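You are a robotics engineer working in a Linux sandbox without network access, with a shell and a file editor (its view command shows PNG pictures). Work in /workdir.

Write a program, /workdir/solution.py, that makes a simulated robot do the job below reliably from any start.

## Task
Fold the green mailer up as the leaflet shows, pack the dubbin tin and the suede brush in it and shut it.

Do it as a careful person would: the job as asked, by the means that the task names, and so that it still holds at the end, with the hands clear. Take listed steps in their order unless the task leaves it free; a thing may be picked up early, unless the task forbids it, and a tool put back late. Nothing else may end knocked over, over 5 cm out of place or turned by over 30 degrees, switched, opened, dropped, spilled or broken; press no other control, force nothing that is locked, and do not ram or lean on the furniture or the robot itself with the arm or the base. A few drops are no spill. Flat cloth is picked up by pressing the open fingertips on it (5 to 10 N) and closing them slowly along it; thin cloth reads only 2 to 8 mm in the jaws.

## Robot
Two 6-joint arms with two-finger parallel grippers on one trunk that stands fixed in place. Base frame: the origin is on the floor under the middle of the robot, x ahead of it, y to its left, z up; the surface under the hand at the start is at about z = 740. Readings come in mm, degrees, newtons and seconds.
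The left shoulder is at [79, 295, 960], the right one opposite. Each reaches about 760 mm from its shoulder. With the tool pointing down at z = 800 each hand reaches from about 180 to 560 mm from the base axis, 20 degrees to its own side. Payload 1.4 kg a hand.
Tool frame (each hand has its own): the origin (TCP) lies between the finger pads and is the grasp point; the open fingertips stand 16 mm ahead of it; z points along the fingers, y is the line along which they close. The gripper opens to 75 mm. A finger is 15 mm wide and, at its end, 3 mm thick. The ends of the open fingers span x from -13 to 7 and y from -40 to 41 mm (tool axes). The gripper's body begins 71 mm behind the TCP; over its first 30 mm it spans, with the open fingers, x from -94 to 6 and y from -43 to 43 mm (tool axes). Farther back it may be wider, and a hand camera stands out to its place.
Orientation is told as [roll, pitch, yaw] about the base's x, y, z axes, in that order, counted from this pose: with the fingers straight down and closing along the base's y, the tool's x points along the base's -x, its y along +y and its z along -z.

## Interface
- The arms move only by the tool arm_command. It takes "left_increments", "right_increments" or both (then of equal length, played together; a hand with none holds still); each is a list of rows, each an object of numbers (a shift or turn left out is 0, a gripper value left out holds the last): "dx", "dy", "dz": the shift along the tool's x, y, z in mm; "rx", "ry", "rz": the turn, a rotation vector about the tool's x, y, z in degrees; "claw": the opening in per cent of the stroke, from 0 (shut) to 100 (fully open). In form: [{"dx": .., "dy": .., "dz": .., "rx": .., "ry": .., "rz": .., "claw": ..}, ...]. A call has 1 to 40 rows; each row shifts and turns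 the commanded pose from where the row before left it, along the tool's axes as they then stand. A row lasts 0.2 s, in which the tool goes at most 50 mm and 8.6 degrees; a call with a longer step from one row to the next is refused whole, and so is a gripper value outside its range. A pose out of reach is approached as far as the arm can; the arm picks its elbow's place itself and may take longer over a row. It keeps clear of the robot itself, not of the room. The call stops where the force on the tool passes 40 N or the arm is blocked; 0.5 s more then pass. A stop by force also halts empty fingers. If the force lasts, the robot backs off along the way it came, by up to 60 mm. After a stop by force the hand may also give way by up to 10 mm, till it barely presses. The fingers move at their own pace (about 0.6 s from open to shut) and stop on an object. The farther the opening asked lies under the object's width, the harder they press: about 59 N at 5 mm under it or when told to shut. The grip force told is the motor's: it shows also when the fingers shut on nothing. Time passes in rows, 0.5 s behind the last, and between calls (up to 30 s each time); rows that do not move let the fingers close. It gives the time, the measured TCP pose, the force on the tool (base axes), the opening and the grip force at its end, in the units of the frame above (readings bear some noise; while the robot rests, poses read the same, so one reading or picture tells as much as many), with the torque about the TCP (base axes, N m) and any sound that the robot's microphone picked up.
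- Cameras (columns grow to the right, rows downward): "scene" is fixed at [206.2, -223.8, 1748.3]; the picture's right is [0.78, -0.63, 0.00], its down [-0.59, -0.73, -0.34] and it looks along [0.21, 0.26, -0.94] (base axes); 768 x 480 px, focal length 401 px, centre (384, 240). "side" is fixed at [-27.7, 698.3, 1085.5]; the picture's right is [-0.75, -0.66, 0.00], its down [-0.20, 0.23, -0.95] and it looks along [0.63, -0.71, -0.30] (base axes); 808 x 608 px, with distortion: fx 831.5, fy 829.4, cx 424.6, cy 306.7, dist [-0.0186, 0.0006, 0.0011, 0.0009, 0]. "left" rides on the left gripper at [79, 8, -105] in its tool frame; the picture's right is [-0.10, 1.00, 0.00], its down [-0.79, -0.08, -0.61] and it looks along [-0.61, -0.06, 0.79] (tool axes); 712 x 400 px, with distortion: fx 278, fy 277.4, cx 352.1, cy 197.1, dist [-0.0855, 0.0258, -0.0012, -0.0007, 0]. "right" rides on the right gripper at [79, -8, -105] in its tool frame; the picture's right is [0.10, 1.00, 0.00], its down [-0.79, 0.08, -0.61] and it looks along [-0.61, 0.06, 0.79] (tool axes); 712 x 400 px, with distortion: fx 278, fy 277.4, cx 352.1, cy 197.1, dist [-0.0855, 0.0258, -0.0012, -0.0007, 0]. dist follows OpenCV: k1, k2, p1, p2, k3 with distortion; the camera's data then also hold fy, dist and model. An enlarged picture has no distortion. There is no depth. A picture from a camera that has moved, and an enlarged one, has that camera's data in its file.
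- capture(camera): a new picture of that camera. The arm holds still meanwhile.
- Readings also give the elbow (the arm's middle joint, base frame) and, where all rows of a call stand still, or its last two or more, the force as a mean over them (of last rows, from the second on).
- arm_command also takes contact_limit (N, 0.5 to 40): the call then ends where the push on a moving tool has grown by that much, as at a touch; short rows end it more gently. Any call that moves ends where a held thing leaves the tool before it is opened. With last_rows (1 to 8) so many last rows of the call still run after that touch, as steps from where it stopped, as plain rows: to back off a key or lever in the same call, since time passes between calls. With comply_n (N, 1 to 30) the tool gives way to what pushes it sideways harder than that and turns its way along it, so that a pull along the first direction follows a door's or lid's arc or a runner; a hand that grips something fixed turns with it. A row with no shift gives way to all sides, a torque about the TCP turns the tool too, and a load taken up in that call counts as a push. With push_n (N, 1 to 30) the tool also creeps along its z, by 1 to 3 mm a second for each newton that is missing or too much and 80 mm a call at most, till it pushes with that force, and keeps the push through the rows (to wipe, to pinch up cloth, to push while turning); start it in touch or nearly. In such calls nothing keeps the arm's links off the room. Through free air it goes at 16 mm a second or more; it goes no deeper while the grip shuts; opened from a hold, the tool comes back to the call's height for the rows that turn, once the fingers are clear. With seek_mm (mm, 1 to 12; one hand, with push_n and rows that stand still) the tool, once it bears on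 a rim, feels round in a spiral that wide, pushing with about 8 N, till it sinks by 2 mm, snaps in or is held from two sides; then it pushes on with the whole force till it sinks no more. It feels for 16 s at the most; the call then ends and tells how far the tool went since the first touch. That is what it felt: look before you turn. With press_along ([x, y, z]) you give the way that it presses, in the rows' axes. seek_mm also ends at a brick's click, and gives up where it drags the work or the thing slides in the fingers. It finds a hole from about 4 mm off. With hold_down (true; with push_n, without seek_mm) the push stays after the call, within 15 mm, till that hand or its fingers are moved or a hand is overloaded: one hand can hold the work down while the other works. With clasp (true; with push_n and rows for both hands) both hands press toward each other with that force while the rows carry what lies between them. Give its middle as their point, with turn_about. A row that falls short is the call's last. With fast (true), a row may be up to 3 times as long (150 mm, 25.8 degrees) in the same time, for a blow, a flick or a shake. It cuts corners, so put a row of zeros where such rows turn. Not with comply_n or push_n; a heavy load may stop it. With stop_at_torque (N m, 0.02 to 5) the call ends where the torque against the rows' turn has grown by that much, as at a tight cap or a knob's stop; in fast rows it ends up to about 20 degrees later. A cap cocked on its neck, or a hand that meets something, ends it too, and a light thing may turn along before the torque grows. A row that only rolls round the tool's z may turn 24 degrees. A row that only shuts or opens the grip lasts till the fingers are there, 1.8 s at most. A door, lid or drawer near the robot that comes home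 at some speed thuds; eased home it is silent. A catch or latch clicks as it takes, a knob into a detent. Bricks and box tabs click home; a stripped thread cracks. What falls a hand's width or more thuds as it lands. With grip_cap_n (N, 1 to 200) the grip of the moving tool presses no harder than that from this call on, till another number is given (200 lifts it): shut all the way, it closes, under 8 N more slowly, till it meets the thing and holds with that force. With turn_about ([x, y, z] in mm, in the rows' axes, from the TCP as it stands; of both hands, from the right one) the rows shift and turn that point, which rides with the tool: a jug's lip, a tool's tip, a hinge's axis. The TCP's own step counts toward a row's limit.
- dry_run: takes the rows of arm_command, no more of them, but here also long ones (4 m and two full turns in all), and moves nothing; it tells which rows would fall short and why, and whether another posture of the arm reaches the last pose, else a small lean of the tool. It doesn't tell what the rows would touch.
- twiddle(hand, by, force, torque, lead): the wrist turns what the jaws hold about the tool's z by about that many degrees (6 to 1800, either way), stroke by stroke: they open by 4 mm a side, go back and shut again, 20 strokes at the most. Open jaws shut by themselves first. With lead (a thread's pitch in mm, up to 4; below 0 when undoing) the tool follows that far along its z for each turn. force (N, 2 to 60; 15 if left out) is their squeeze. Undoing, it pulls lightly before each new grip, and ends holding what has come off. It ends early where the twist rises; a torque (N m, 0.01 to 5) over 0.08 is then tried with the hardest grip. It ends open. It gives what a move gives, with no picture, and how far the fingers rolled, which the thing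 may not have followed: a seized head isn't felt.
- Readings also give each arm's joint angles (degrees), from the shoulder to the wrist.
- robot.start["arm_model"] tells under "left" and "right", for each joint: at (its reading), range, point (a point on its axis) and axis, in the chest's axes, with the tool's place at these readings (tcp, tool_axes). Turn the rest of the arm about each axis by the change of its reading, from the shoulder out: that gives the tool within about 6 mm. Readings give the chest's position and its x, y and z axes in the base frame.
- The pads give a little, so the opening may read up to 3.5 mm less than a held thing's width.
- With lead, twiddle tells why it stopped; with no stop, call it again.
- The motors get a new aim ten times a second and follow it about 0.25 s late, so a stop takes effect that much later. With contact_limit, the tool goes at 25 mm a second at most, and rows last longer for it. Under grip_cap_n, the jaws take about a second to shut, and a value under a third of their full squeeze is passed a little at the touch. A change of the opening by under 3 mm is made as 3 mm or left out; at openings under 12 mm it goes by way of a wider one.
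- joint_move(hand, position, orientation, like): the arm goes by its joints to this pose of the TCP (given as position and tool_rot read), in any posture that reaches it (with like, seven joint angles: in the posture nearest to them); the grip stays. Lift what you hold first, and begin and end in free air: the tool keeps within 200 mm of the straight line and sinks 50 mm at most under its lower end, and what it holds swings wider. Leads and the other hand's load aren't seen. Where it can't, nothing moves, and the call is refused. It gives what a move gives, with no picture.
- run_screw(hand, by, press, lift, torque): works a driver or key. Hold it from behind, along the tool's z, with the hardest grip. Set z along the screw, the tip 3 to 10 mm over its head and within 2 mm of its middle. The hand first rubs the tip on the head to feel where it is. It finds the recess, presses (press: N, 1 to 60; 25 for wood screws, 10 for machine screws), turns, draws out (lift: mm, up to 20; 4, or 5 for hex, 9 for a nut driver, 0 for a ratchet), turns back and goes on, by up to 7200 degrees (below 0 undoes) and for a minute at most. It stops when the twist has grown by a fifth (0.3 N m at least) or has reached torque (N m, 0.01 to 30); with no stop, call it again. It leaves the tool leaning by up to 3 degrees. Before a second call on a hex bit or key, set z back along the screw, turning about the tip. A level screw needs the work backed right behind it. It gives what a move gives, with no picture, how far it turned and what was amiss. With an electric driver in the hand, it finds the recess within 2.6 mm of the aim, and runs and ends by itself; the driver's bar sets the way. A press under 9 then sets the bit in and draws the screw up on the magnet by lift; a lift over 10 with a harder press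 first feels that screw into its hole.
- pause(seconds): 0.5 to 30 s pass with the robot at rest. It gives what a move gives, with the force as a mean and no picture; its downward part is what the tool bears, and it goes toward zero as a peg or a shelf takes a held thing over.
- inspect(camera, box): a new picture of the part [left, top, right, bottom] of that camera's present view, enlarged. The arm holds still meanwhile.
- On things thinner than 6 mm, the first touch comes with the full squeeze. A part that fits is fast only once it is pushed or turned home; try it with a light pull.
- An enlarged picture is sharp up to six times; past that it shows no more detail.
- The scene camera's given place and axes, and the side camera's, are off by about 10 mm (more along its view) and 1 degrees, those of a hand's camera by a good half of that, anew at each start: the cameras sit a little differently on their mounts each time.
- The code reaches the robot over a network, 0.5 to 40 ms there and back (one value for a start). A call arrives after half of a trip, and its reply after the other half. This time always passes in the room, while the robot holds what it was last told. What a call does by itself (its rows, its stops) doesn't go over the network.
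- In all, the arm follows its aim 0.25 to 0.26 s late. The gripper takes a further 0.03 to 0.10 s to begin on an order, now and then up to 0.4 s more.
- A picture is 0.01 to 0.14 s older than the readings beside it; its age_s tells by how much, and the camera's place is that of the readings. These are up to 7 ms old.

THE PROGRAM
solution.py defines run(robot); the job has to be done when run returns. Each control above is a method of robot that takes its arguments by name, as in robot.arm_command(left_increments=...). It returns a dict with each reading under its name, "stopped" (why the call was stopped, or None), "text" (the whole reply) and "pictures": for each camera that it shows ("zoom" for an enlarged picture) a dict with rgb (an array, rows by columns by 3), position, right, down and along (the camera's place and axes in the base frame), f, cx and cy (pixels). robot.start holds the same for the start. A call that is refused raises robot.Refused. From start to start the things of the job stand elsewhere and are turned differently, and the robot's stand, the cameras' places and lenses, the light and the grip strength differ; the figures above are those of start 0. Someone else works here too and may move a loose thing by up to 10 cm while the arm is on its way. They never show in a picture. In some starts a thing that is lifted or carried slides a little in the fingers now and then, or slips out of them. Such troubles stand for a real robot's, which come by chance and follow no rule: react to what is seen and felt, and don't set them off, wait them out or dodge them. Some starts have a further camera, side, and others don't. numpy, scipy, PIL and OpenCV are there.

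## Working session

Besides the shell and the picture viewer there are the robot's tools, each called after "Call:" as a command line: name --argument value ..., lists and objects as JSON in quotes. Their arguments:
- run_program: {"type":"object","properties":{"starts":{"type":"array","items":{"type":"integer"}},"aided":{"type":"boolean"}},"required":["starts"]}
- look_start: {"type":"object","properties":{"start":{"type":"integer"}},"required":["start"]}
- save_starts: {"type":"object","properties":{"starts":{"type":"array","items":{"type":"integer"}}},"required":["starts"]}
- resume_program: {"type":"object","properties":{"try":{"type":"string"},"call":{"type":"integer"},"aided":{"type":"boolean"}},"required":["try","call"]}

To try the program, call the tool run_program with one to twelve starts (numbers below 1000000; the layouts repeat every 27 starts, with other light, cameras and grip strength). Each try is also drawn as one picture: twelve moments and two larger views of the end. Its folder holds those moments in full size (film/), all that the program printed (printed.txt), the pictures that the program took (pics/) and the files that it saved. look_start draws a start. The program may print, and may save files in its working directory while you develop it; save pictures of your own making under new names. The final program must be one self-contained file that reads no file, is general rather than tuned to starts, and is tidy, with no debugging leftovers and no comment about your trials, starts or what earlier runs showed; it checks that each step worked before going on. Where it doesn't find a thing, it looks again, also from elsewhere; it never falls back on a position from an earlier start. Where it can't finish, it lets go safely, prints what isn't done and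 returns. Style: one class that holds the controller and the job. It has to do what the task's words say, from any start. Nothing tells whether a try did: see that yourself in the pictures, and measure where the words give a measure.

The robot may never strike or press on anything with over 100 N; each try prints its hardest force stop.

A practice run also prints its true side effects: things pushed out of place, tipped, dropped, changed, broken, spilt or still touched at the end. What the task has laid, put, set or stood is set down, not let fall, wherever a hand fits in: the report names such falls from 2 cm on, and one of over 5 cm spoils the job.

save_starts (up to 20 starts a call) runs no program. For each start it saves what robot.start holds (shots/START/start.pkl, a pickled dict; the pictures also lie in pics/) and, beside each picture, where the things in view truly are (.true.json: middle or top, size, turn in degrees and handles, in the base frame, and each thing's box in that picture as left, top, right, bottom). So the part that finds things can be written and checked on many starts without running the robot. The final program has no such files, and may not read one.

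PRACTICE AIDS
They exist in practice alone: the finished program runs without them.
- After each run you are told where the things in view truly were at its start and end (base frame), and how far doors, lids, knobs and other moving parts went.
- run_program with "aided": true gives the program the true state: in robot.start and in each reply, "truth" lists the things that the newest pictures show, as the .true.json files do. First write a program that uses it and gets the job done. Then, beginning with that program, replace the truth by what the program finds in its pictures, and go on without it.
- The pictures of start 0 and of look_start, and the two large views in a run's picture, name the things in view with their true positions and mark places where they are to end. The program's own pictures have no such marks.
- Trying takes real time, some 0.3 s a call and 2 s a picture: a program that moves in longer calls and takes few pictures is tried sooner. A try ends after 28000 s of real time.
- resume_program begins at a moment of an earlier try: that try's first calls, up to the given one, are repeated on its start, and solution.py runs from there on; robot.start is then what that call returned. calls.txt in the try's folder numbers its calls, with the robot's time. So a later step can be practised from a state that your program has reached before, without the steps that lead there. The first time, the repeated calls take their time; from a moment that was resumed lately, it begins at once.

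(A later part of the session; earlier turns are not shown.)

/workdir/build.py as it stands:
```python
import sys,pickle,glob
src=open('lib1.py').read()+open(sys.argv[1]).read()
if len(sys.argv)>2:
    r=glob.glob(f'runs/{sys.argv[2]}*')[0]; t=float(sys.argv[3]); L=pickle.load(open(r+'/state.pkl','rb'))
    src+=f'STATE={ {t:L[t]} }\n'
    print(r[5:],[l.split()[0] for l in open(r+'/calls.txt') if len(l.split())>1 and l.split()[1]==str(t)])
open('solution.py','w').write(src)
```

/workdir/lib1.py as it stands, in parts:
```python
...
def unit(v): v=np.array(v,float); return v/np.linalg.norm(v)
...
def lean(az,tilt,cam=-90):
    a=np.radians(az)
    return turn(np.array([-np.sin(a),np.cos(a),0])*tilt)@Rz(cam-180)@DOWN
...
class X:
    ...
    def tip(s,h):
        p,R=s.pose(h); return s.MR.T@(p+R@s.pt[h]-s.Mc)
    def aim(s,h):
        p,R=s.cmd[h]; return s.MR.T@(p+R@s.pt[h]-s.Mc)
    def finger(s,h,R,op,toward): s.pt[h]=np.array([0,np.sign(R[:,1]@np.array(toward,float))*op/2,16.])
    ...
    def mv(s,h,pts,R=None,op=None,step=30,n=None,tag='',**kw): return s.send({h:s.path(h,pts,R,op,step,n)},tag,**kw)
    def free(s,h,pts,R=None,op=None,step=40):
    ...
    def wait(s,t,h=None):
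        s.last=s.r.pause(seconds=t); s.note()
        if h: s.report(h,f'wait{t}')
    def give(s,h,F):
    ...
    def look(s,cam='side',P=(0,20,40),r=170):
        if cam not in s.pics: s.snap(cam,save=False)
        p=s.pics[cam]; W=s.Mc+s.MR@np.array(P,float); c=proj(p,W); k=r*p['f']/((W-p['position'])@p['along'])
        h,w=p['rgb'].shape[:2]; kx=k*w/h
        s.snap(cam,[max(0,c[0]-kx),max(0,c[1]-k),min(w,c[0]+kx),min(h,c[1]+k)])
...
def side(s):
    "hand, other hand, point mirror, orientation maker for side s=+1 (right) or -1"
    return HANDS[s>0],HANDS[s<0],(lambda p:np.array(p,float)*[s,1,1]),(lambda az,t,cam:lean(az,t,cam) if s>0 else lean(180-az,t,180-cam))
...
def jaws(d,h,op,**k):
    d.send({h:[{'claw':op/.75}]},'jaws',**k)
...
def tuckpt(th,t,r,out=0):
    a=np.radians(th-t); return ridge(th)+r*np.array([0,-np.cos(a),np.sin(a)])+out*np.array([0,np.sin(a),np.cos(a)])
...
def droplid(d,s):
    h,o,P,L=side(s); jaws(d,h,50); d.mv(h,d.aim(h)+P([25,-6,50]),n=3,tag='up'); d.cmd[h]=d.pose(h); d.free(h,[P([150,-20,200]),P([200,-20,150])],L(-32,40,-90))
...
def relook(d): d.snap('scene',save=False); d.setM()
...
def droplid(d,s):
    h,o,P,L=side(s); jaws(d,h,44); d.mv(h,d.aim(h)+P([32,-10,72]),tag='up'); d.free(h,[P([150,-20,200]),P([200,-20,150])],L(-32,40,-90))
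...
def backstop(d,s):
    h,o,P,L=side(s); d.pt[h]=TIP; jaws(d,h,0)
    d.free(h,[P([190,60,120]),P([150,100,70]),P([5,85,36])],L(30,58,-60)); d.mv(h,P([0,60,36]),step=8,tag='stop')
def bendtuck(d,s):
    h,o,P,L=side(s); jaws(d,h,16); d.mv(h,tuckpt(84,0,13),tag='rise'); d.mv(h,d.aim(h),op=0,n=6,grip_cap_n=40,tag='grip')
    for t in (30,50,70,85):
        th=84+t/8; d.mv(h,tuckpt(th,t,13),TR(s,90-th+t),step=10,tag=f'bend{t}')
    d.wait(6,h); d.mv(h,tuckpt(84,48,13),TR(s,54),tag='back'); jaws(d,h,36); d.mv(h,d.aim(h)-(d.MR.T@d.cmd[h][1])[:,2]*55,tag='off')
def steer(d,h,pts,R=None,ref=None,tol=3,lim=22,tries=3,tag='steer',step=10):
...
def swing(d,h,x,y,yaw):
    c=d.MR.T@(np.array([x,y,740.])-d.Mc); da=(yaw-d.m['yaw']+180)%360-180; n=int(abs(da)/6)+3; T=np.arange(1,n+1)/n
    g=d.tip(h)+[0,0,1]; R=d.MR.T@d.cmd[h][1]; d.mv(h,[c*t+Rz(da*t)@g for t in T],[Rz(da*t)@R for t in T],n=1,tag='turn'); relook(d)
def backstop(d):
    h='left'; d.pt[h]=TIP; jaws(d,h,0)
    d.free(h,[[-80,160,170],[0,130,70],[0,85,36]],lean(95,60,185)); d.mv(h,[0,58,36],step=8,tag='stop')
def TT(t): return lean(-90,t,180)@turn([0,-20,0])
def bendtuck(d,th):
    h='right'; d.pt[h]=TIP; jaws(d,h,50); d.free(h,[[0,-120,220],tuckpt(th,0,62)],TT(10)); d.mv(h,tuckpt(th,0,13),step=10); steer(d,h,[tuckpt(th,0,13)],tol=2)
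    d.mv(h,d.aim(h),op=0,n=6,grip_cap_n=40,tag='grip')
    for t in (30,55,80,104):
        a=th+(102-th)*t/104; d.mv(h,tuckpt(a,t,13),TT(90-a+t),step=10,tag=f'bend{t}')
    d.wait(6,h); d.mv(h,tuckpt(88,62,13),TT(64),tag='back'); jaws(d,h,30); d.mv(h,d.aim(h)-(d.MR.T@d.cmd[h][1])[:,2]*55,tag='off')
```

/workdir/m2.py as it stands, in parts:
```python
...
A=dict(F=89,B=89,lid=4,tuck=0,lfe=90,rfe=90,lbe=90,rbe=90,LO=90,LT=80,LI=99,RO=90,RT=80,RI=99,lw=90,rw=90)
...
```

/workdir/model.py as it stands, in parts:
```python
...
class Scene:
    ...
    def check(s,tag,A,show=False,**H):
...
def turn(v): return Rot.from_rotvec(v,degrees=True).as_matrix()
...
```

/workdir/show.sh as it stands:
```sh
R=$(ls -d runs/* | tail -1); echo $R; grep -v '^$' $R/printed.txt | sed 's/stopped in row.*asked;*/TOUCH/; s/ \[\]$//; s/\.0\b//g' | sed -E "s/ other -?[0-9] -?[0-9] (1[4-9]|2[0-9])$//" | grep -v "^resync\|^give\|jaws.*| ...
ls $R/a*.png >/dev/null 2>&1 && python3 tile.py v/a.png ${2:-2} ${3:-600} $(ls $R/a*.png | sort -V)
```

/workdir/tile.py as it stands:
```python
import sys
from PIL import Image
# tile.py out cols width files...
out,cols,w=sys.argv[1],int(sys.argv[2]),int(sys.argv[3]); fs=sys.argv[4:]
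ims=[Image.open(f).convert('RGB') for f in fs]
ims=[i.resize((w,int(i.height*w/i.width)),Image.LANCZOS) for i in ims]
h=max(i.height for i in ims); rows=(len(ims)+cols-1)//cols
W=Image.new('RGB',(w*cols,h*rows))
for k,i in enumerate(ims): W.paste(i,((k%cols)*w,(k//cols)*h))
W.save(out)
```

```bash
cd /workdir && sh show.sh 200 2 600
```

```text
runs/060_start1
[551] jaws r at 193 -28 140.2 e(0 0 0) F(-0 -0 1) op60 | lid=-4 tuck=-7 lfe=90 rfe=90 LO=90 LT=80 LI=99 RO=90 RT=80 RI=99 lw=-1 rw=-2 M=(432,-8,741,-91,0) 
[558.6] over r at 2 44 133.5 e(-2 4 4) F(-1 3 -0) op60 | lid=-1 B=89 F=89 
[560.8] steer2 r at -2 48 140.2 e(1 0 0) F(1 -2 -1) op60 |  
[562.9] grip r at -1 47 140.8 e(1 1 -0) F(2 -3 -0) op2 | lid=10 tuck=-1 rw=-1 B=90 M=(443,-11,742,-88,0) 
[563.8] press r at 1 46 138.6 e(3 -4 -6) F(-1 1 9) op2 | lid=12 tuck=-2 
[568.4] jaws l at -194 -32 139.9 e(0 0 -0) F(1 0 -2) op0 | M=(443,-11,741,-88,0)  other -0 0 7
[574.6] w1 l at -107 36 112.9 e(4 -6 2) F(0 5 -3) op0 | lw=24  other 1 -1 8
[575.6] w0 l at -98 24 116.6 e(4 -8 0) F(-3 4 -2) op0 | lw=50  other 1 -1 7
[577.2] w1 l at -85 16 119.7 e(2 -1 -1) F(-3 -2 1) op0 | lw=84  other -0 0 7
[578.9] w1 l at -71 13 115.5 e(2 2 -1) F(-3 -2 2) op0 | lw=109 M=(443,-11,742,-88,0)  other 0 1 7
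[579.8] w0 l at -60 19 114.9 e(3 2 -1) F(-3 -3 1) op0 | lw=125 M=(445,-13,741,-88,0)  other 1 1 5
[580.7] w0 l at -51 24 114.4 e(1 5 -0) F(-3 -5 2) op0 | lw=151 M=(445,-13,742,-88,0)  other 1 1 6
[587.2] wait6 l at -50 24 114.4 e(0 5 -0) F(-2 -2 0) op0 | lw=152  other 1 0 6
[589.5] rel l at -192 -13 130 e(2 -7 0) F(1 1 -2) op0 | lw=89 M=(445,-13,741,-88,0)  other 1 -1 6
[591] jaws r at 1 33 134.7 e(2 -2 -2) F(2 -3 0) op44 | lid=6 tuck=-6 
[592.1] up r at 32 25 203.3 e(3 -4 2) F(0 0 -2) op44 | lid=4 
[607.4] over l at -4 46 135.6 e(4 2 2) F(-1 0 -0) op60 |  
[609.5] steer2 l at 0 47 135.4 e(1 -1 8) F(-0 0 -2) op60 |  
[611.6] grip l at -0 45 135.9 e(1 1 8) F(2 3 0) op2 | lid=10 tuck=-2 F=90 M=(455,-11,742,-91,1) 
[612.6] press l at -4 42 133.3 e(0 -2 3) F(3 3 4) op2 | lid=12 M=(453,-10,742,-90,0) 
[613.7] jaws r at 204 -23 148.8 e(-3 -0 1) F(0 0 1) op0 |   other 3 2 3
[620.3] w1 r at 106 37 114.9 e(-3 -11 0) F(1 5 -3) op0 | rw=16 M=(451,-9,741,-92,0) 
[622] w1 r at 95 16 114.2 e(-3 -10 -1) F(3 4 -1) op0 | lid=11 tuck=-3 rw=53 B=91 M=(448,-8,742,-92,0)  other -3 -3 1
[623.6] w1 r at 83 12 118 e(-1 -7 -2) F(1 -2 -0) op0 | rw=80 M=(448,-8,742,-91,0) 
[625.3] w1 r at 69 10 115.3 e(-1 -4 -2) F(2 -2 1) op0 | rw=103 B=90 M=(448,-7,742,-91,0) 
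[626.9] w1 r at 55 20 114.4 e(0 -2 1) F(2 -4 -0) op0 | lid=12 tuck=-2 rw=123 M=(455,-2,742,-90,1) 
[627.8] w0 r at 49 27 115.3 e(-0 -0 1) F(3 -4 1) op0 | rw=138 M=(459,1,743,-89,1) 
[634.4] wait6 r at 49 27 115.4 e(0 -1 0) F(2 -3 0) op0 | rw=140 
[636.7] rel r at 189 -12 128.8 e(1 -8 1) F(0 2 -2) op0 | rw=82 M=(457,-3,743,-89,1) 
[644] turn l at -40 -15 133.2 e(6 0 1) F(-5 -2 2) op2 | tuck=-3 LT=81 LI=98 B=92 M=(442,6,743,-4,1) 
[645.1] jaws l at -3 29 131.3 e(1 -4 3) F(-2 2 -0) op44 | lid=6 tuck=-6 B=91 M=(441,6,741,-3,0) 
[646.3] up l at -29 15 198.6 e(-5 4 8) F(-0 -1 -0) op44 | lid=4 
[654.7] stop l at 2 60 34 e(-2 -2 2) F(1 2 2) op0 | lid=-2 tuck=-8 rw=81 B=90 M=(440,11,741,-5,0) 
[662.7]  r at -4 53 160.5 e(4 5 6) F(4 3 1) op50 | M=(440,10,741,-5,0) 
[664.9] steer2 r at 6 63 172.8 e(-2 -1 -1) F(-3 -4 -1) op50 |  
[668.2] grip r at 4 59 170.4 e(-0 4 2) F(-4 -4 -1) op2 | lid=1 tuck=6 M=(443,11,742,-1,0) 
[669.5] bend30 r at 2 55 168.3 e(-2 2 -3) F(2 -1 9) op2 | lid=8 tuck=19 M=(443,9,746,-2,4) 
[670.8] bend55 r at 2 58 166.1 e(-2 -1 -4) F(2 -0 6) op2 | lid=6 tuck=47 M=(443,9,748,-1,7) 
[672.2] bend80 r at 0 59 162.7 e(-0 0 -6) F(1 -1 6) op2 | lid=5 tuck=72 M=(442,8,749,-2,8) 
[673.5] bend104 r at 0 60 159 e(-0 2 -8) F(1 0 6) op2 | lid=3 tuck=97 M=(442,7,749,-2,9) 
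[680] wait6 r at -0 60 159.4 e(0 2 -8) F(0 -1 6) op2 | M=(442,7,749,-2,8) 
[681.5] back r at 3 40 167.1 e(-3 -2 -7) F(1 -0 2) op2 | lid=6 tuck=59 M=(448,11,743,-2,1) 
[682.4] jaws r at -0 36 156.8 e(0 2 3) F(0 0 -1) op30 | lid=4 tuck=56 M=(448,11,741,-2,0) 
[683.4] off r at -16 -8 179.9 e(-3 -0 2) F(2 0 0) op30 |  
END lid=4 tuck=56 lfe=90 rfe=90 LO=90 LT=81 LI=98 RO=90 RT=80 RI=99 lw=89 rw=81 B=90 F=90 M=(448,11,741,-2,0)
```

```bash
cd /workdir && cat >> lib1.py <<'EOF'
def close(d):
    h='right'; d.pt[h]=TIP; jaws(d,h,0); th=90-d.A['lid']; t=d.A['tuck']; R=lambda a:lean(-90,a,180)
    d.free(h,[tuckpt(th,t,60,40),tuckpt(th,t,26,14)],R(14))
    W=((70,t+2),(54,t+12),(42,80),(34,96),(29,110),(24,115),(17,113))
    steer(d,h,[tuckpt(a,b,24,3) for a,b in W],[R(min(55,max(14,b-a+20))) for a,b in W],ref='left',tag='c',tries=2)
    d.look('side',(0,0,50),130)
    d.mv(h,d.tip(h)+[0,-14,4],tag='rel'); d.mv(h,[[0,-65,110],[0,-38,105]],R(25),tag='over')
    d.mv(h,[0,-38,30],step=5,contact_limit=10,tag='press'); d.mv(h,d.aim(h)+[0,0,-3],tag='more'); d.wait(5,h); d.mv(h,[0,-38,130],step=10,tag='up'); d.mv('left',[0,130,80]); d.wait(10,h); d.look('side',(0,0,50),130)
EOF
cat > e5.py <<'EOF'
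def go(d):
    relook(d); steer(d,'left',[[0,57,36]],tol=2); relook(d); close(d)
EOF
python3 build.py e5.py 060 683.4
```

```text
060_start1 ['439', '440']
```

Call:
resume_program --try "060_start1" --call 439 --aided true

```text
start 1: the program ran to its end; ended at 728 s after 31 calls; force stops 0; side effects: none; picture: runs/061_start1/film.png
truly, at the start (base frame, mm): green mailer middle [440.0, 87.0, 741.0], turned -177.0 degrees; dubbin tin middle [496.0, 318.0, 750.0], turned -97.0 degrees; green mailer inside top [440.0, 83.0, 743.0], turned -177.0 degrees; suede brush middle [582.0, -161.0, 752.0], turned -90.0 degrees; boot stud middle [458.0, -550.0, 870.0], turned -90.0 degrees; scrap tray middle [410.0, -415.0, 752.0], turned -90.0 degrees; worn stud middle [502.0, -550.0, 866.0], turned -90.0 degrees; green mailer tuck flap middle [453.0, -140.0, 741.0], turned to -0.0 degrees (shut 90.0, open 0.0); green mailer right lid wing middle [355.0, -74.0, 741.0], turned to 0.0 degrees (shut 90.0, open 0.0); green mailer right front ear middle [328.0, 157.0, 741.0], turned to -0.0 degrees (shut 90.0, open 0.0); green mailer lid middle [449.0, -67.0, 741.0], turned to -0.0 degrees (shut 90.0, open 0.0)
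truly, at the end (base frame, mm): green mailer middle [448.0, 10.0, 741.0], turned -2.0 degrees; dubbin tin middle [412.0, 36.0, 753.0], turned -8.0 degrees; green mailer inside top [448.0, 14.0, 743.0], turned -2.0 degrees; suede brush middle [482.0, 13.0, 755.0], turned -92.0 degrees; green mailer tuck flap middle [449.0, 38.0, 904.0], turned to 56.0 degrees (shut 90.0, open 0.0); green mailer lid middle [449.0, 60.0, 842.0], turned to 4.1 degrees (shut 90.0, open 0.0); green mailer back wall middle [449.0, 64.0, 766.0], turned to 89.9 degrees (shut 90.0, open 0.0); green mailer front wall middle [446.0, -43.0, 766.0], turned to 90.6 degrees (shut 90.0, open 0.0); green mailer right lid wing middle [528.0, 40.0, 842.0], turned to 81.4 degrees (shut 90.0, open 0.0); green mailer left lid wing middle [372.0, 45.0, 842.0], turned to 89.1 degrees (shut 90.0, open 0.0); green mailer right wall top middle [533.0, 7.0, 791.0], turned to 80.3 degrees (shut 90.0, open 0.0); green mailer left wall top middle [363.0, 13.0, 791.0], turned to 80.6 degrees (shut 90.0, open 0.0); green mailer right inner wall middle [529.0, 7.0, 768.0], turned to 98.8 degrees (shut 90.0, open 0.0); green mailer left front ear middle [362.0, -17.0, 764.0], turned to 89.5 degrees (shut 90.0, open 0.0); green mailer right outer wall middle [536.0, 7.0, 766.0], turned to 89.5 degrees (shut 90.0, open 0.0); green mailer left inner wall middle [366.0, 13.0, 768.0], turned to 98.5 degrees (shut 90.0, open 0.0)
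truly, parts that move: green mailer tuck flap turns from 90 (shut) to 0 (open) degrees: -0 at the start, -8.2 to 97.2 on the way, 56 at the end; green mailer right lid wing turns from 90 (shut) to 0 (open) degrees: 0 at the start, -1.5 to 139.7 on the way, 81.4 at the end; green mailer right front ear turns from 90 (shut) to 0 (open) degrees: -0 at the start, -0 to 89.5 on the way, 89.5 at the end; green mailer lid turns from 90 (shut) to 0 (open) degrees: -0 at the start, -4 to 12.4 on the way, 4.1 at the end; green mailer left lid wing turns from 90 (shut) to 0 (open) degrees: -0.8 at the start, -0.8 to 152.3 on the way, 89.1 at the end; green mailer left wall top turns from 90 (shut) to 0 (open) degrees: 80.5 at the start, 80.5 to 80.6 on the way, 80.6 at the end; green mailer right wall top turns from 90 (shut) to 0 (open) degrees: 80.1 at the start, 80.1 to 80.3 on the way, 80.3 at the end; green mailer left front ear turns from 90 (shut) to 0 (open) degrees: 89.5 at the start, 89.5 to 89.5 on the way, 89.5 at the end
```

```bash
cd /workdir && sh show.sh 200 2 600
```

```text
runs/061_start1
restored
[684.8] steer1 l at 1 56 35.2 e(-5 -0 8) F(3 0 -2) op0 | F=90 B=90 lid=4 tuck=56 LO=90 LT=81 LI=98 RO=90 RT=80 RI=99 lw=89 rw=81 M=(448,10,741,-2,0) 
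[691.2] c1 r at 5 -3 158.3 e(4 5 0) F(-2 -1 0) op0 |  
[693.4] c1 r at 6 -27 134.1 e(4 11 2) F(-2 -1 -0) op0 |  
[695.5] c1 r at 2 -45 110.3 e(4 11 3) F(-1 1 0) op0 |  
[697.3] c1 r at -1 -50 90.2 e(6 11 1) F(-2 1 0) op0 |  
[698.9] c1 r at 0 -47 80 e(6 12 0) F(-0 1 2) op0 | lfe=90 rfe=90 
[700.4] c1 r at 0 -47 71.5 e(6 12 -0) F(0 -1 0) op0 |  
[702] c1 r at -1 -50 59.4 e(7 12 -1) F(-1 1 1) op0 |  
[703.1] rel r at -4 -75 60 e(3 11 3) F(1 0 -1) op0 | rbe=90 
[704.8] over r at -6 -44 105.6 e(6 6 -1) F(-3 -1 -0) op0 |  
[708.3] press r at -11 -46 52.4 e(11 8 -22) F(-2 -1 2) op0 | F=91 stopped i
[709] more r at -11 -46 51.6 e(1 0 -2) F(-1 -1 5) op0 |  
[714.5] wait5 r at -11 -46 51.6 e(1 0 -2) F(0 -1 5) op0 |  
[716.9] up r at 5 -36 125.6 e(-5 -2 4) F(-0 0 -1) op0 |  
[718]  l at 8 130 70.3 e(-8 0 10) F(1 -1 -2) op0 |  
[728.5] wait10 r at 4 -37 126.9 e(-4 -1 3) F(-0 -1 -1) op0 |  
END F=91 B=90 lid=4 tuck=56 LO=90 LT=81 LI=98 RO=90 RT=80 RI=99 lw=89 rw=81 lfe=90 rfe=90 rbe=90 M=(448,10,741,-2,0)
```

View /workdir/v/a.png

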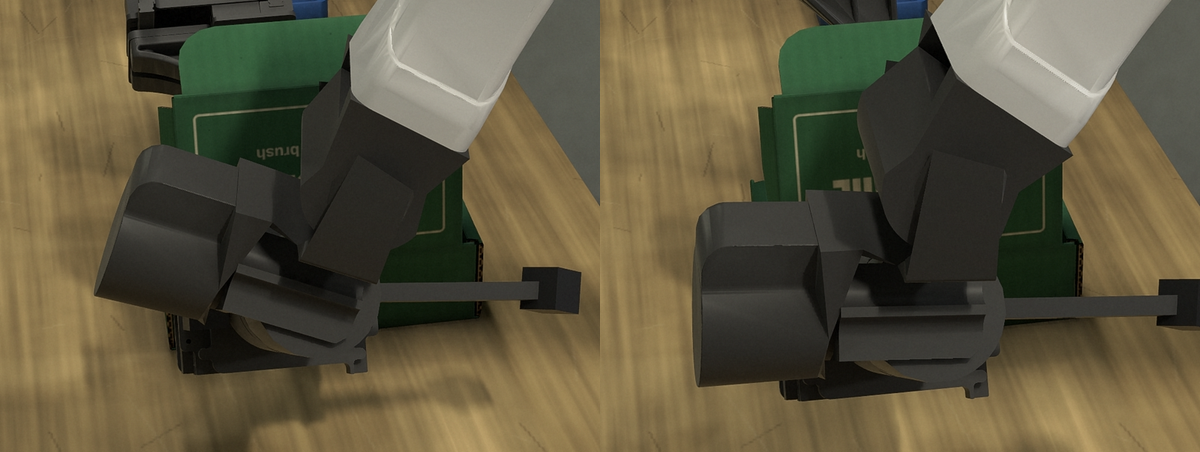

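```bash
cd /workdir && cat >> lib1.py <<'EOF'
def close(d):
    h='right'; d.pt[h]=TIP; jaws(d,h,0); th=90-d.A['lid']; t=d.A['tuck']; R=lambda a:lean(-90,a,180)
    d.free(h,[tuckpt(th,t,60,40),tuckpt(th,t,16,25)],R(14)); steer(d,h,[tuckpt(th,t,16,14)],tol=2)
    W=((th-3,t+3),(75,t+4),(64,t+7),(54,t+13),(42,82),(34,96),(29,110),(24,115),(17,113))
    steer(d,h,[tuckpt(a,b,20,3) for a,b in W],[R(min(55,max(14,b-a+20))) for a,b in W],ref='left',tag='c',tries=2)
    d.look('scene',(0,0,50),130)
    d.mv(h,d.aim(h)+[0,-22,4],tag='rel'); d.mv(h,[[0,-65,110],[0,-30,105]],R(25),tag='over')
    d.mv(h,[0,-30,30],step=5,contact_limit=10,tag='press'); d.mv(h,d.aim(h)+[0,0,-3],tag='more'); d.wait(5,h); d.mv(h,[0,-38,130],step=10,tag='up'); d.mv('left',[0,160,80]); d.wait(10,h); d.look('scene',(0,0,50),130)
EOF
python3 build.py e5.py 060 683.4
```

```text
060_start1 ['439', '440']
```

Call:
resume_program --try "060_start1" --call 439 --aided true

```text
start 1: the program crashed; ended at 694 s after 12 calls; force stops 0; side effects: care box flap is still touched; picture: runs/062_start1/film.png
truly, at the start (base frame, mm): green mailer middle [440.0, 87.0, 741.0], turned -177.0 degrees; dubbin tin middle [496.0, 318.0, 750.0], turned -97.0 degrees; green mailer inside top [440.0, 83.0, 743.0], turned -177.0 degrees; suede brush middle [582.0, -161.0, 752.0], turned -90.0 degrees; boot stud middle [458.0, -550.0, 870.0], turned -90.0 degrees; scrap tray middle [410.0, -415.0, 752.0], turned -90.0 degrees; worn stud middle [502.0, -550.0, 866.0], turned -90.0 degrees; green mailer tuck flap middle [453.0, -140.0, 741.0], turned to -0.0 degrees (shut 90.0, open 0.0); green mailer right lid wing middle [355.0, -74.0, 741.0], turned to 0.0 degrees (shut 90.0, open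 0.0); green mailer right front ear middle [328.0, 157.0, 741.0], turned to -0.0 degrees (shut 90.0, open 0.0); green mailer lid middle [449.0, -67.0, 741.0], turned to -0.0 degrees (shut 90.0, open 0.0)
truly, at the end (base frame, mm): green mailer middle [448.0, 10.0, 741.0], turned -2.0 degrees; dubbin tin middle [412.0, 36.0, 753.0], turned -8.0 degrees; green mailer inside top [448.0, 14.0, 743.0], turned -2.0 degrees; suede brush middle [482.0, 13.0, 755.0], turned -92.0 degrees; green mailer tuck flap middle [448.0, 24.0, 900.0], turned to 57.6 degrees (shut 90.0, open 0.0); green mailer back wall middle [449.0, 64.0, 766.0], turned to 90.0 degrees (shut 90.0, open 0.0); green mailer lid middle [449.0, 54.0, 842.0], turned to 10.9 degrees (shut 90.0, open 0.0); green mailer left lid wing middle [371.0, 39.0, 839.0], turned to 89.1 degrees (shut 90.0, open 0.0); green mailer left inner wall middle [366.0, 13.0, 768.0], turned to 98.5 degrees (shut 90.0, open 0.0); green mailer right lid wing middle [528.0, 34.0, 840.0], turned to 81.4 degrees (shut 90.0, open 0.0); green mailer right inner wall middle [529.0, 8.0, 768.0], turned to 98.8 degrees (shut 90.0, open 0.0); green mailer left wall top middle [362.0, 13.0, 791.0], turned to 80.6 degrees (shut 90.0, open 0.0); green mailer right wall top middle [533.0, 8.0, 791.0], turned to 80.3 degrees (shut 90.0, open 0.0); green mailer left outer wall middle [359.0, 13.0, 766.0], turned to 89.5 degrees (shut 90.0, open 0.0); green mailer right outer wall middle [536.0, 7.0, 766.0], turned to 89.5 degrees (shut 90.0, open 0.0); green mailer front wall middle [446.0, -44.0, 766.0], turned to 89.5 degrees (shut 90.0, open 0.0)
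truly, parts that move: green mailer tuck flap turns from 90 (shut) to 0 (open) degrees: -0 at the start, -0 to 58.5 on the way, 57.6 at the end; green mailer right lid wing turns from 90 (shut) to 0 (open) degrees: 0 at the start, 0 to 81.4 on the way, 81.4 at the end; green mailer right front ear turns from 90 (shut) to 0 (open) degrees: -0 at the start, -0 to -0 on the way, -0 at the end; green mailer lid turns from 90 (shut) to 0 (open) degrees: -0 at the start, -0 to 10.9 on the way, 10.9 at the end; green mailer back wall turns from 90 (shut) to 0 (open) degrees: 89.9 at the start, 89.9 to 90 on the way, 90 at the end; green mailer right back ear turns from 90 (shut) to 0 (open) degrees: 89.5 at the start, 89.5 to 89.5 on the way, 89.5 at the end; green mailer left inner wall turns from 90 (shut) to 0 (open) degrees: 98.5 at the start, 98.5 to 98.5 on the way, 98.5 at the end; green mailer left lid wing turns from 90 (shut) to 0 (open) degrees: 89.2 at the start, 89.1 to 89.2 on the way, 89.1 at the end






































































































































































































































































































































































































































































































































































































































































































































































































































































































































































































































































































































































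Traceback (most recent call last):
  File "solution.py", line 125, in run
    try: go(d)
         ~~^^^
  File "solution.py", line 604, in go
    relook(d); steer(d,'left',[[0,57,36]],tol=2); relook(d); close(d)
                                                             ~~~~~^^^
  File "solution.py", line 599, in close
    steer(d,h,[tuckpt(a,b,20,3) for a,b in W],[R(min(55,max(14,b-a+20))) for a,b in W],ref='left',tag='c',tries=2)
    ~~~~~^^^^^^^^^^^^^^^^^^^^^^^^^^^^^^^^^^^^^^^^^^^^^^^^^^^^^^^^^^^^^^^^^^^^^^^^^^^^^^^^^^^^^^^^^^^^^^^^^^^^^^^^^
  File "solution.py", line 558, in steer
    d.mv(h,goal+off,R[i] if isinstance(R,list) else R,step=step); d.quiet=q
    ~~~~^^^^^^^^^^^^^^^^^^^^^^^^^^^^^^^^^^^^^^^^^^^^^^^^^^^^^^^^
  File "solution.py", line 76, in mv
    def mv(s,h,pts,R=None,op=None,step=30,n=None,tag='',**kw): return s.send({h:s.path(h,pts,R,op,step,n)},tag,**kw)
                                                                      ~~~~~~^^^^^^^^^^^^^^^^^^^^^^^^^^^^^^^^^^^^^^^^
  File "solution.py", line 73, in send
    if s.short>3: raise RuntimeError('short')
                  ^^^^^^^^^^^^^^^^^^^^^^^^^^^
RuntimeError: short
```

```bash
cd /workdir && sh show.sh 200 2 600
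```

```text
runs/062_start1
restored
[684.8] steer1 l at 1 56 35.2 e(-5 -0 8) F(3 0 -2) op0 | B=90 lid=4 tuck=56 rbe=90 LO=90 LT=81 LI=98 RO=90 RT=80 RI=99 lw=89 rw=81 M=(448,10,741,-2,0) 
[691.5] steer2 r at -8 34 169.6 e(11 11 5) F(2 1 -0) op0 | lid=5 M=(447,10,741,-2,0) 
[693] c1 r at -3 34 167.6 e(0 0 0) F(3 1 0) op0 | tuck=58  right hand out of reach, approached as far as the arm can: row 1 (row 
END B=90 lid=11 tuck=58 rbe=90 LO=90 LT=81 LI=98 RO=90 RT=80 RI=99 lw=89 rw=81 M=(448,10,741,-2,0)
Traceback (most recent call last):
  File "solution.py", line 125, in run
    try: go(d)
         ~~^^^
  File "solution.py", line 604, in go
    relook(d); steer(d,'left',[[0,57,36]],tol=2); relook(d); close(d)
                                                             ~~~~~^^^
  File "solution.py", line 599, in close
    steer(d,h,[tuckpt(a,b,20,3) for a,b in W],[R(min(55,max(14,b-a+20))) for a,b in W],ref='left',tag='c',tries=2)
    ~~~~~^^^^^^^^^^^^^^^^^^^^^^^^^^^^^^^^^^^^^^^^^^^^^^^^^^^^^^^^^^^^^^^^^^^^^^^^^^^^^^^^^^^^^^^^^^^^^^^^^^^^^^^^^
  File "solution.py", line 558, in steer
    d.mv(h,goal+off,R[i] if isinstance(R,list) else R,step=step); d.quiet=q
    ~~~~^^^^^^^^^^^^^^^^^^^^^^^^^^^^^^^^^^^^^^^^^^^^^^^^^^^^^^^^
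  File "solution.py", line 76, in mv
    def mv(s,h,pts,R=None,op=None,step=30,n=None,tag='',**kw): return s.send({h:s.path(h,pts,R,op,step,n)},tag,**kw)
                                                                      ~~~~~~^^^^^^^^^^^^^^^^^^^^^^^^^^^^^^^^^^^^^^^^
  File "solution.py", line 73, in send
    if s.short>3: raise RuntimeError('short')
                  ^^^^^^^^^^^^^^^^^^^^^^^^^^^
RuntimeError: short
```

View /workdir/v/a.png

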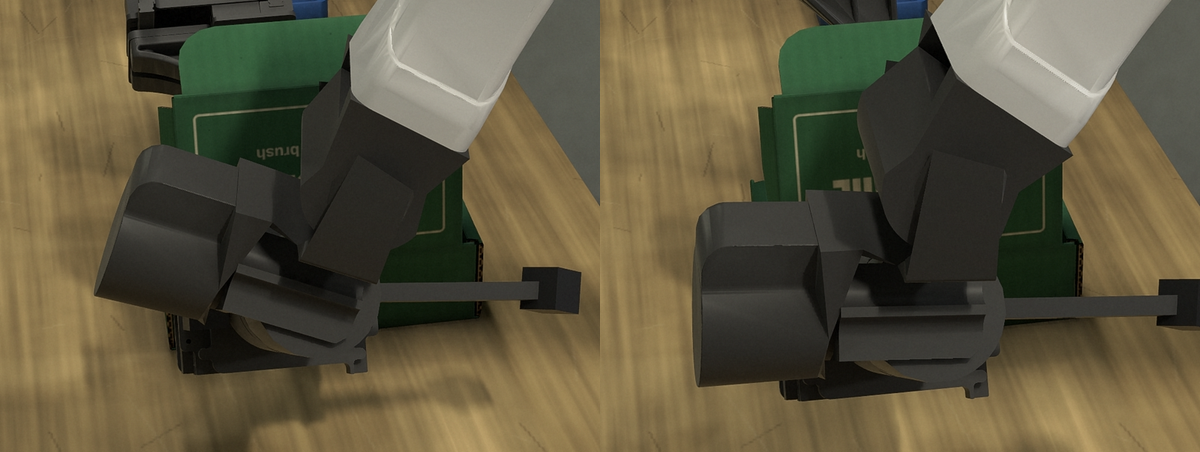

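```bash
cd /workdir && sed -i "s/th=90-d.A\['lid'\]; t=d.A\['tuck'\]; R=lambda a:lean(-90,a,180)/th=90-d.A['lid']; t=d.A['tuck']; R=TT/" lib1.py && sed -i 's/^ls \$R\/a\*.png/rm -f v\/a.png; ls $R\/a*.png/' show.sh && sed -i 's/finally: pickle.dump(d.log,open(.state.pkl.,.wb.)); print(.END.,d.state(True)); print("\\n"\*3000)/except Exception as e: print("EXC",repr(e))\n    finally: pickle.dump(d.log,open("state.pkl","wb")); print("END",d.state(True)); print("\\n"*3000)/' lib1.py && grep -n -A4 "try: go" lib1.py; python3 build.py e5.py 060 683.4
```

```text
125:    try: go(d)
126-    except Exception as e: print("EXC",repr(e))
127-    finally: pickle.dump(d.log,open("state.pkl","wb")); print("END",d.state(True)); print("\n"*3000)
128-AM= {'left': {'at': [15.23, 12.32, 0.0, 97.32, 70.07, 90.26, 14.8], 'range': [[-148.0, 173.0], [-88.0, 118.0], [0.0, 0.0], [2.0, 175.0], [-88.0, 88.0], [2.0, 178.0], [-118.0, 118.0]], 'point': [[60.0, 300.0, -40.9], [79.3, 294.7, 0.0], [79.3, 294.7, 0.0], [133.6, 279.9, 257.9], [375.7, 214.0, 232.1], [414.2, 203.6, 158.3], [376.3, 214.1, 122.8]], 'axis': [[0.0, 0.0, -1.0], [0.2627, 0.9649, 0.0], [0.0, 0.0, 0.0], [0.2627, 0.9649, 0.0], [0.2627, 0.9649, 0.0], [0.9649, -0.2627, 0.0053], [-0.0063, -0.003, 1.0]], 'slides': [False, False, False, False, False, False, False], 'tcp': [333.2, 214.8, -8.4], 'tool_axes': [[-1.0, 0.0076, -0.0063], [0.0075, 1.0, 0.0031], [0.0063, 0.003, -1.0]]}, 'right': {'at': [-21.62, 6.71, 0.0, 104.23, 69.56, 90.55, -21.11], 'range': [[-148.0, 173.0], [-88.0, 118.0], [0.0, 0.0], [2.0, 175.0], [-88.0, 88.0], [2.0, 178.0], [-118.0, 118.0]], 'point': [[60.0, -300.0, -40.9], [78.6, -307.3, 0.0], [78.6, -307.3, 0.0], [107.3, -318.7, 262.2], [339.9, -410.9, 230.7], [376.0, -425.3, 156.4], [338.9, -410.9, 121.4]], 'axis': [[0.0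, 0.0, 1.0], [0.3685, 0.9296, 0.0], [0.0, 0.0, 0.0], [0.3685, 0.9296, 0.0], [0.3685, 0.9296, 0.0], [-0.9296, 0.3685, 0.0085], [-0.0115, -0.0058, -0.9999]], 'slides': [False, False, False, False, False, False, False], 'tcp': [293.4, -411.3, -9.1], 'tool_axes': [[-0.9999, 0.009, 0.0114], [0.0089, 0.9999, -0.0059], [-0.0115, -0.0058, -0.9999]]}}
129-def slide(d,x,y,yaw,r=85,c=(0,0),f=5,tilt=14,lag=12):
060_start1 ['439', '440']
```

Call:
resume_program --try "060_start1" --call 439 --aided true

```text
start 1: the program ran to its end; ended at 728 s after 30 calls; force stops 0; side effects: none; picture: runs/063_start1/film.png
truly, at the start (base frame, mm): green mailer middle [440.0, 87.0, 741.0], turned -177.0 degrees; dubbin tin middle [496.0, 318.0, 750.0], turned -97.0 degrees; green mailer inside top [440.0, 83.0, 743.0], turned -177.0 degrees; suede brush middle [582.0, -161.0, 752.0], turned -90.0 degrees; boot stud middle [458.0, -550.0, 870.0], turned -90.0 degrees; scrap tray middle [410.0, -415.0, 752.0], turned -90.0 degrees; worn stud middle [502.0, -550.0, 866.0], turned -90.0 degrees; green mailer tuck flap middle [453.0, -140.0, 741.0], turned to -0.0 degrees (shut 90.0, open 0.0); green mailer right lid wing middle [355.0, -74.0, 741.0], turned to 0.0 degrees (shut 90.0, open 0.0); green mailer right front ear middle [328.0, 157.0, 741.0], turned to -0.0 degrees (shut 90.0, open 0.0); green mailer lid middle [449.0, -67.0, 741.0], turned to -0.0 degrees (shut 90.0, open 0.0)
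truly, at the end (base frame, mm): green mailer middle [448.0, 10.0, 741.0], turned -2.0 degrees; dubbin tin middle [412.0, 36.0, 753.0], turned -8.0 degrees; green mailer inside top [448.0, 14.0, 743.0], turned -2.0 degrees; suede brush middle [483.0, 13.0, 755.0], turned -91.0 degrees; green mailer tuck flap middle [449.0, 37.0, 904.0], turned to 56.0 degrees (shut 90.0, open 0.0); green mailer lid middle [450.0, 59.0, 842.0], turned to 3.8 degrees (shut 90.0, open 0.0); green mailer left lid wing middle [372.0, 44.0, 842.0], turned to 89.1 degrees (shut 90.0, open 0.0); green mailer front wall middle [446.0, -44.0, 766.0], turned to 89.5 degrees (shut 90.0, open 0.0); green mailer right lid wing middle [529.0, 39.0, 842.0], turned to 80.2 degrees (shut 90.0, open 0.0); green mailer left wall top middle [363.0, 13.0, 791.0], turned to 80.6 degrees (shut 90.0, open 0.0); green mailer back wall middle [450.0, 63.0, 766.0], turned to 90.7 degrees (shut 90.0, open 0.0); green mailer right wall top middle [533.0, 7.0, 791.0], turned to 83.3 degrees (shut 90.0, open 0.0); green mailer left inner wall middle [367.0, 13.0, 768.0], turned to 98.5 degrees (shut 90.0, open 0.0); green mailer left outer wall middle [360.0, 13.0, 766.0], turned to 89.5 degrees (shut 90.0, open 0.0); green mailer right inner wall middle [529.0, 8.0, 767.0], turned to 95.8 degrees (shut 90.0, open 0.0); green mailer right outer wall middle [537.0, 7.0, 766.0], turned to 89.4 degrees (shut 90.0, open 0.0)
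truly, parts that move: green mailer tuck flap turns from 90 (shut) to 0 (open) degrees: -0 at the start, -0 to 82.1 on the way, 56 at the end; green mailer right lid wing turns from 90 (shut) to 0 (open) degrees: 0 at the start, 0 to 81.4 on the way, 80.2 at the end; green mailer right front ear turns from 90 (shut) to 0 (open) degrees: -0 at the start, -0 to 89.4 on the way, 89.4 at the end; green mailer lid turns from 90 (shut) to 0 (open) degrees: -0 at the start, -0 to 33.1 on the way, 3.8 at the end; green mailer back wall turns from 90 (shut) to 0 (open) degrees: 89.9 at the start, 89.9 to 91.1 on the way, 90.7 at the end; green mailer right back ear turns from 90 (shut) to 0 (open) degrees: 89.5 at the start, 89.5 to 89.5 on the way, 89.5 at the end; green mailer left inner wall turns from 90 (shut) to 0 (open) degrees: 98.5 at the start, 98.5 to 98.5 on the way, 98.5 at the end; green mailer left lid wing turns from 90 (shut) to 0 (open) degrees: 89.2 at the start, 89.1 to 89.2 on the way, 89.1 at the end
```

```bash
cd /workdir && sh show.sh 200 2 600
```

```text
runs/063_start1
restored
[684.8] steer1 l at 1 56 35.2 e(-5 -0 8) F(3 0 -2) op0 | B=90 lid=4 tuck=56 rbe=90 LO=90 LT=81 LI=98 RO=90 RT=80 RI=99 lw=89 rw=81 M=(448,10,741,-2,0) 
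[690.9] steer2 r at -1 37 169.8 e(3 2 6) F(3 4 1) op0 |  
[691.8] c0 r at -1 23 164.6 e(4 2 6) F(3 3 3) op0 | lid=11 tuck=60 
[692.7] c0 r at -1 7 158 e(5 3 6) F(2 2 2) op0 | lid=20 tuck=61 
[693.9] c0 r at -1 -11 148.4 e(6 2 5) F(2 1 2) op0 | B=91 lid=28 
[695] c0 r at -0 -28 131.6 e(6 3 5) F(1 -0 3) op0 | lid=33 tuck=82 RT=82 RI=97 
[696.8] c1 r at 4 -38 111.9 e(1 3 8) F(1 0 -2) op0 | lid=4 tuck=56 RT=83 RI=96 rw=80 F=90 
[698.7] c1 r at 0 -44 93.3 e(2 3 3) F(-1 -1 2) op0 |  
[699.6] c0 r at 0 -43 81 e(2 3 4) F(-2 0 1) op0 | rfe=89 
[700.3] c0 r at 1 -44 74 e(2 3 3) F(-0 -0 2) op0 |  
[701.2] c0 r at -1 -47 59.5 e(2 3 4) F(-1 -0 2) op0 |  
[702.2] rel r at 4 -67 63.4 e(-2 1 4) F(1 1 -2) op0 | lbe=90 
[704.1] over r at -2 -30 101.9 e(2 0 3) F(-2 -2 0) op0 |  
[707.7] press r at -0 -30 31.1 e(0 -0 -1) F(-1 -0 3) op0 | RO=89 
[708.4] more r at 1 -28 29.3 e(-1 -2 -2) F(-1 1 5) op0 |  
[713.9] wait5 r at 2 -28 29.1 e(-2 -2 -2) F(0 1 5) op0 |  
[716.6] up r at 1 -38 125.4 e(-1 0 5) F(-0 -1 -0) op0 |  
[717.9]  l at 8 159 73.8 e(-8 1 6) F(-2 -0 1) op0 |  
[728.5] wait10 r at 0 -39 126.3 e(-0 1 4) F(-0 0 0) op0 |  
END B=91 lid=4 tuck=56 rbe=90 LO=90 LT=81 LI=98 RO=89 RT=83 RI=96 lw=89 rw=80 F=90 rfe=89 lbe=90 M=(448,10,741,-2,0)
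```

View /workdir/v/a.png

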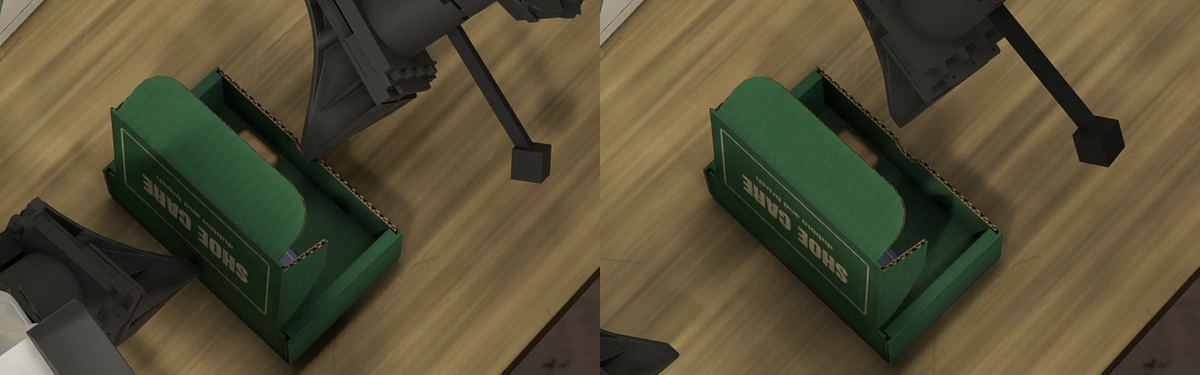

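```bash
cd /workdir
cat > m2.py <<'EOF'
from model import *
A=dict(F=89,B=89,lid=8,tuck=0,lfe=90,rfe=90,lbe=90,rbe=90,LO=90,LT=80,LI=99,RO=90,RT=80,RI=99,lw=90,rw=90)
def ridge(th): return np.array([0,53.5-103.5*np.cos(np.radians(th)),50.6+103.5*np.sin(np.radians(th))])
def TR(s,t): return lean(-90,t,0 if s>0 else 180)@turn([0,-25,0])
for xc in (430,455):
  S=Scene(xc,0,-90); H=(ridge(83)-[10,0,16],TR(-1,10),3)
  for az,t,cam in((-5,60,-5),(-5,60,175),(-5,68,-5)):
    S.check(f'{xc} {az,t,cam} start',dict(A,rw=0),False,left=H,right=((104,40,112),lean(az,t,cam),44))
    S.check(f'pinch',dict(A,rw=155),False,left=H,right=((56,42,112),lean(az,t,cam),12))
EOF
python3 m2.py | grep -v "^  l" | cut -c1-170
```

```text
430 (-5, 60, -5) start
  r q=[  9  32 104  22  33 -64]  low=87cam f-0/rw:12
  LR []
pinch
  r q=[ 15  33 103  13  36 -54]  low=87cam f+0/rw:0 f-0/lid:0 f+1/tuck:1 f-0/rw:1 f-1/tuck:3 f+0/lid:5
  LR [(21, 'f-2', 'f+2'), (21, 'f-2', 'f+3')]
430 (-5, 60, 175) start
  r q=[  2  43 106  19  31 105]  low=69body f+0/rw:10
  LR []
pinch
  r q=[  9  42 108   7  33 117]  low=69body f+0/lid:0 f+1/rw:0 f-0/rw:0 f-0/lid:8
  LR []
430 (-5, 68, -5) start
  r q=[  6  34 107  13  25 -62]  low=63cam f-0/rw:12
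  LR []
pinch
  r q=[ 13  34 109   0  28 -49]  low=63cam f+0/rw:0 f-0/lid:0 f-0/rw:1 f-1/tuck:3 f+1/tuck:4 f+0/lid:5
  LR [(36, 'f-2', 'f+2'), (36, 'f-2', 'f+3')]
455 (-5, 60, -5) start
  r q=[  8  37  95  26  33 -65]  low=87cam f-0/rw:12
  LR []
pinch
  r q=[ 14  38  95  17  35 -55]  low=87cam f+0/rw:0 f-0/lid:0 f+1/tuck:1 f-0/rw:1 f-1/tuck:3 f+0/lid:5
  LR [(21, 'f-2', 'f+2'), (21, 'f-2', 'f+3')]
455 (-5, 60, 175) start
  r q=[  2  47  98  23  31 104]  low=69body f+0/rw:10
  LR []
pinch
  r q=[  9  46 100  12  33 116]  low=69body f+0/lid:0 f+1/rw:0 f-0/rw:0 f-0/lid:8
  LR []
455 (-5, 68, -5) start
  r q=[  6  38 100  17  24 -63]  low=63cam f-0/rw:12
  LR []
pinch
  r q=[ 12  38 101   5  28 -50]  low=63cam f+0/rw:0 f-0/lid:0 f-0/rw:1 f-1/tuck:3 f+1/tuck:4 f+0/lid:5
  LR [(36, 'f-2', 'f+2'), (36, 'f-2', 'f+3')]
```

```bash
cd /workdir && cat >> lib1.py <<'EOF'
def griplid(d,s,th):
    h,o,P,L=side(s); d.pt[h]=TIP; jaws(d,h,60); g=ridge(th)+P([10,0,0]); R=TR(s,9); up=unit(ridge(84)-[0,53.5,50.6])
    d.free(h,[P([150,-20,200]),g+P([25,-8,58])],R)
    d.mv(h,[g+P([4,-3,10]),ridge(82)-up*16+P([10,0,0])],step=10,tag='over'); steer(d,h,[ridge(82)-up*16+P([10,0,0])],tol=3)
    d.mv(h,d.aim(h),op=0,n=6,grip_cap_n=50,tag='grip'); d.mv(h,d.aim(h)+d.give(h,[0,0,-5]),n=2,tag='press')
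def wing(d,s):
    h,o,P,L=side(s); jaws(d,h,44); y=53.5-62*np.sin(np.radians(d.A['lid']+d.A['B']-90)); R=L(-5,68,-5); d.finger(h,R,44,(0,1,0))
    W=lambda x,dy:P([x,y+dy,112])
    d.free(h,[P([190,y+18,130]),W(140,18)],R); steer(d,h,[W(104,16)])
    steer(d,h,[W(103,-10),W(94,-22),W(78,-27)],ref=o,tag='a',tries=2); d.wait(2,h)
    d.mv(h,[W(125,-20)],tag='out'); d.pt[h]=TIP; d.mv(h,W(125,2)); steer(d,h,[W(116,2),W(66,2)],ref=o,tag='b',tries=2)
    d.mv(h,d.aim(h)+P([-8,0,0]),op=26,n=3,tag='half'); d.mv(h,d.aim(h),op=0,n=6,grip_cap_n=12,tag='pinch')
    d.wait(6,h); jaws(d,h,40); d.mv(h,[W(130,0),P([200,0,130])],step=20,tag='rel')
EOF
cat > e5.py <<'EOF'
def go(d):
    relook(d); griplid(d,1,94); relook(d); wing(d,-1); droplid(d,1); relook(d); griplid(d,-1,90-d.A['lid']); relook(d); wing(d,1); relook(d); d.free('right',[230,-120,150]); swing(d,'left',435,0,0)
    jaws(d,'left',44); d.mv('left',d.aim('left')+[-32,-6,72],tag='up'); relook(d); backstop(d); relook(d); bendtuck(d,90-d.A['lid'])
    relook(d); steer(d,'left',[[0,57,36]],tol=2); relook(d); close(d)
EOF
sed -i 's/for t in (30,55,80,104):/for t in (30,55,80,94):/; s/a=th+(102-th)\*t\/104/a=th+(92-th)*t\/94/' lib1.py
python3 build.py e5.py 055 550.4
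```

```text
055_start1 ['350']
```

Call:
resume_program --try "055_start1" --call 350 --aided true

```text
start 1: the program ran to its end; ended at 744 s after 132 calls; force stops 0; side effects: none; picture: runs/064_start1/film.png
truly, at the start (base frame, mm): green mailer middle [440.0, 87.0, 741.0], turned -177.0 degrees; dubbin tin middle [496.0, 318.0, 750.0], turned -97.0 degrees; green mailer inside top [440.0, 83.0, 743.0], turned -177.0 degrees; suede brush middle [582.0, -161.0, 752.0], turned -90.0 degrees; boot stud middle [458.0, -550.0, 870.0], turned -90.0 degrees; scrap tray middle [410.0, -415.0, 752.0], turned -90.0 degrees; worn stud middle [502.0, -550.0, 866.0], turned -90.0 degrees; green mailer tuck flap middle [453.0, -140.0, 741.0], turned to -0.0 degrees (shut 90.0, open 0.0); green mailer right lid wing middle [355.0, -74.0, 741.0], turned to 0.0 degrees (shut 90.0, open 0.0); green mailer right front ear middle [328.0, 157.0, 741.0], turned to -0.0 degrees (shut 90.0, open 0.0); green mailer lid middle [449.0, -67.0, 741.0], turned to -0.0 degrees (shut 90.0, open 0.0)
truly, at the end (base frame, mm): green mailer middle [447.0, 6.0, 741.0], turned -4.0 degrees; dubbin tin middle [406.0, 8.0, 753.0], turned -14.0 degrees; green mailer inside top [447.0, 10.0, 743.0], turned -4.0 degrees; suede brush middle [478.0, 7.0, 755.0], turned -89.0 degrees; green mailer tuck flap middle [445.0, -16.0, 880.0], turned to 53.2 degrees (shut 90.0, open 0.0); green mailer lid middle [448.0, 32.0, 835.0], turned to 31.7 degrees (shut 90.0, open 0.0); green mailer left lid wing middle [374.0, 22.0, 827.0], turned to 102.1 degrees (shut 90.0, open 0.0); green mailer front wall middle [443.0, -47.0, 766.0], turned to 89.4 degrees (shut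 90.0, open 0.0); green mailer right lid wing middle [520.0, 12.0, 827.0], turned to 102.0 degrees (shut 90.0, open 0.0); green mailer left wall top middle [362.0, 12.0, 791.0], turned to 80.6 degrees (shut 90.0, open 0.0); green mailer back wall middle [450.0, 59.0, 766.0], turned to 90.2 degrees (shut 90.0, open 0.0); green mailer right wall top middle [532.0, 0.0, 791.0], turned to 80.3 degrees (shut 90.0, open 0.0); green mailer left front ear middle [360.0, -18.0, 765.0], turned to 89.5 degrees (shut 90.0, open 0.0); green mailer left inner wall middle [365.0, 12.0, 768.0], turned to 98.4 degrees (shut 90.0, open 0.0); green mailer left outer wall middle [358.0, 12.0, 766.0], turned to 89.5 degrees (shut 90.0, open 0.0); green mailer right front ear middle [529.0, -30.0, 765.0], turned to 89.5 degrees (shut 90.0, open 0.0)
truly, parts that move: green mailer tuck flap turns from 90 (shut) to 0 (open) degrees: -0 at the start, -7.1 to 105.5 on the way, 53.2 at the end; green mailer right lid wing turns from 90 (shut) to 0 (open) degrees: 0 at the start, -1.5 to 172 on the way, 102 at the end; green mailer right front ear turns from 90 (shut) to 0 (open) degrees: -0 at the start, -0 to 89.5 on the way, 89.5 at the end; green mailer lid turns from 90 (shut) to 0 (open) degrees: -0 at the start, -4 to 67.2 on the way, 31.7 at the end; green mailer left lid wing turns from 90 (shut) to 0 (open) degrees: -0.8 at the start, -0.8 to 172 on the way, 102.1 at the end; green mailer left wall top turns from 90 (shut) to 0 (open) degrees: 80.5 at the start, 80.5 to 80.6 on the way, 80.6 at the end; green mailer right wall top turns from 90 (shut) to 0 (open) degrees: 80.1 at the start, 80.1 to 80.3 on the way, 80.3 at the end; green mailer left front ear turns from 90 (shut) to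 0 (open) degrees: 89.5 at the start, 89.5 to 89.5 on the way, 89.5 at the end
```

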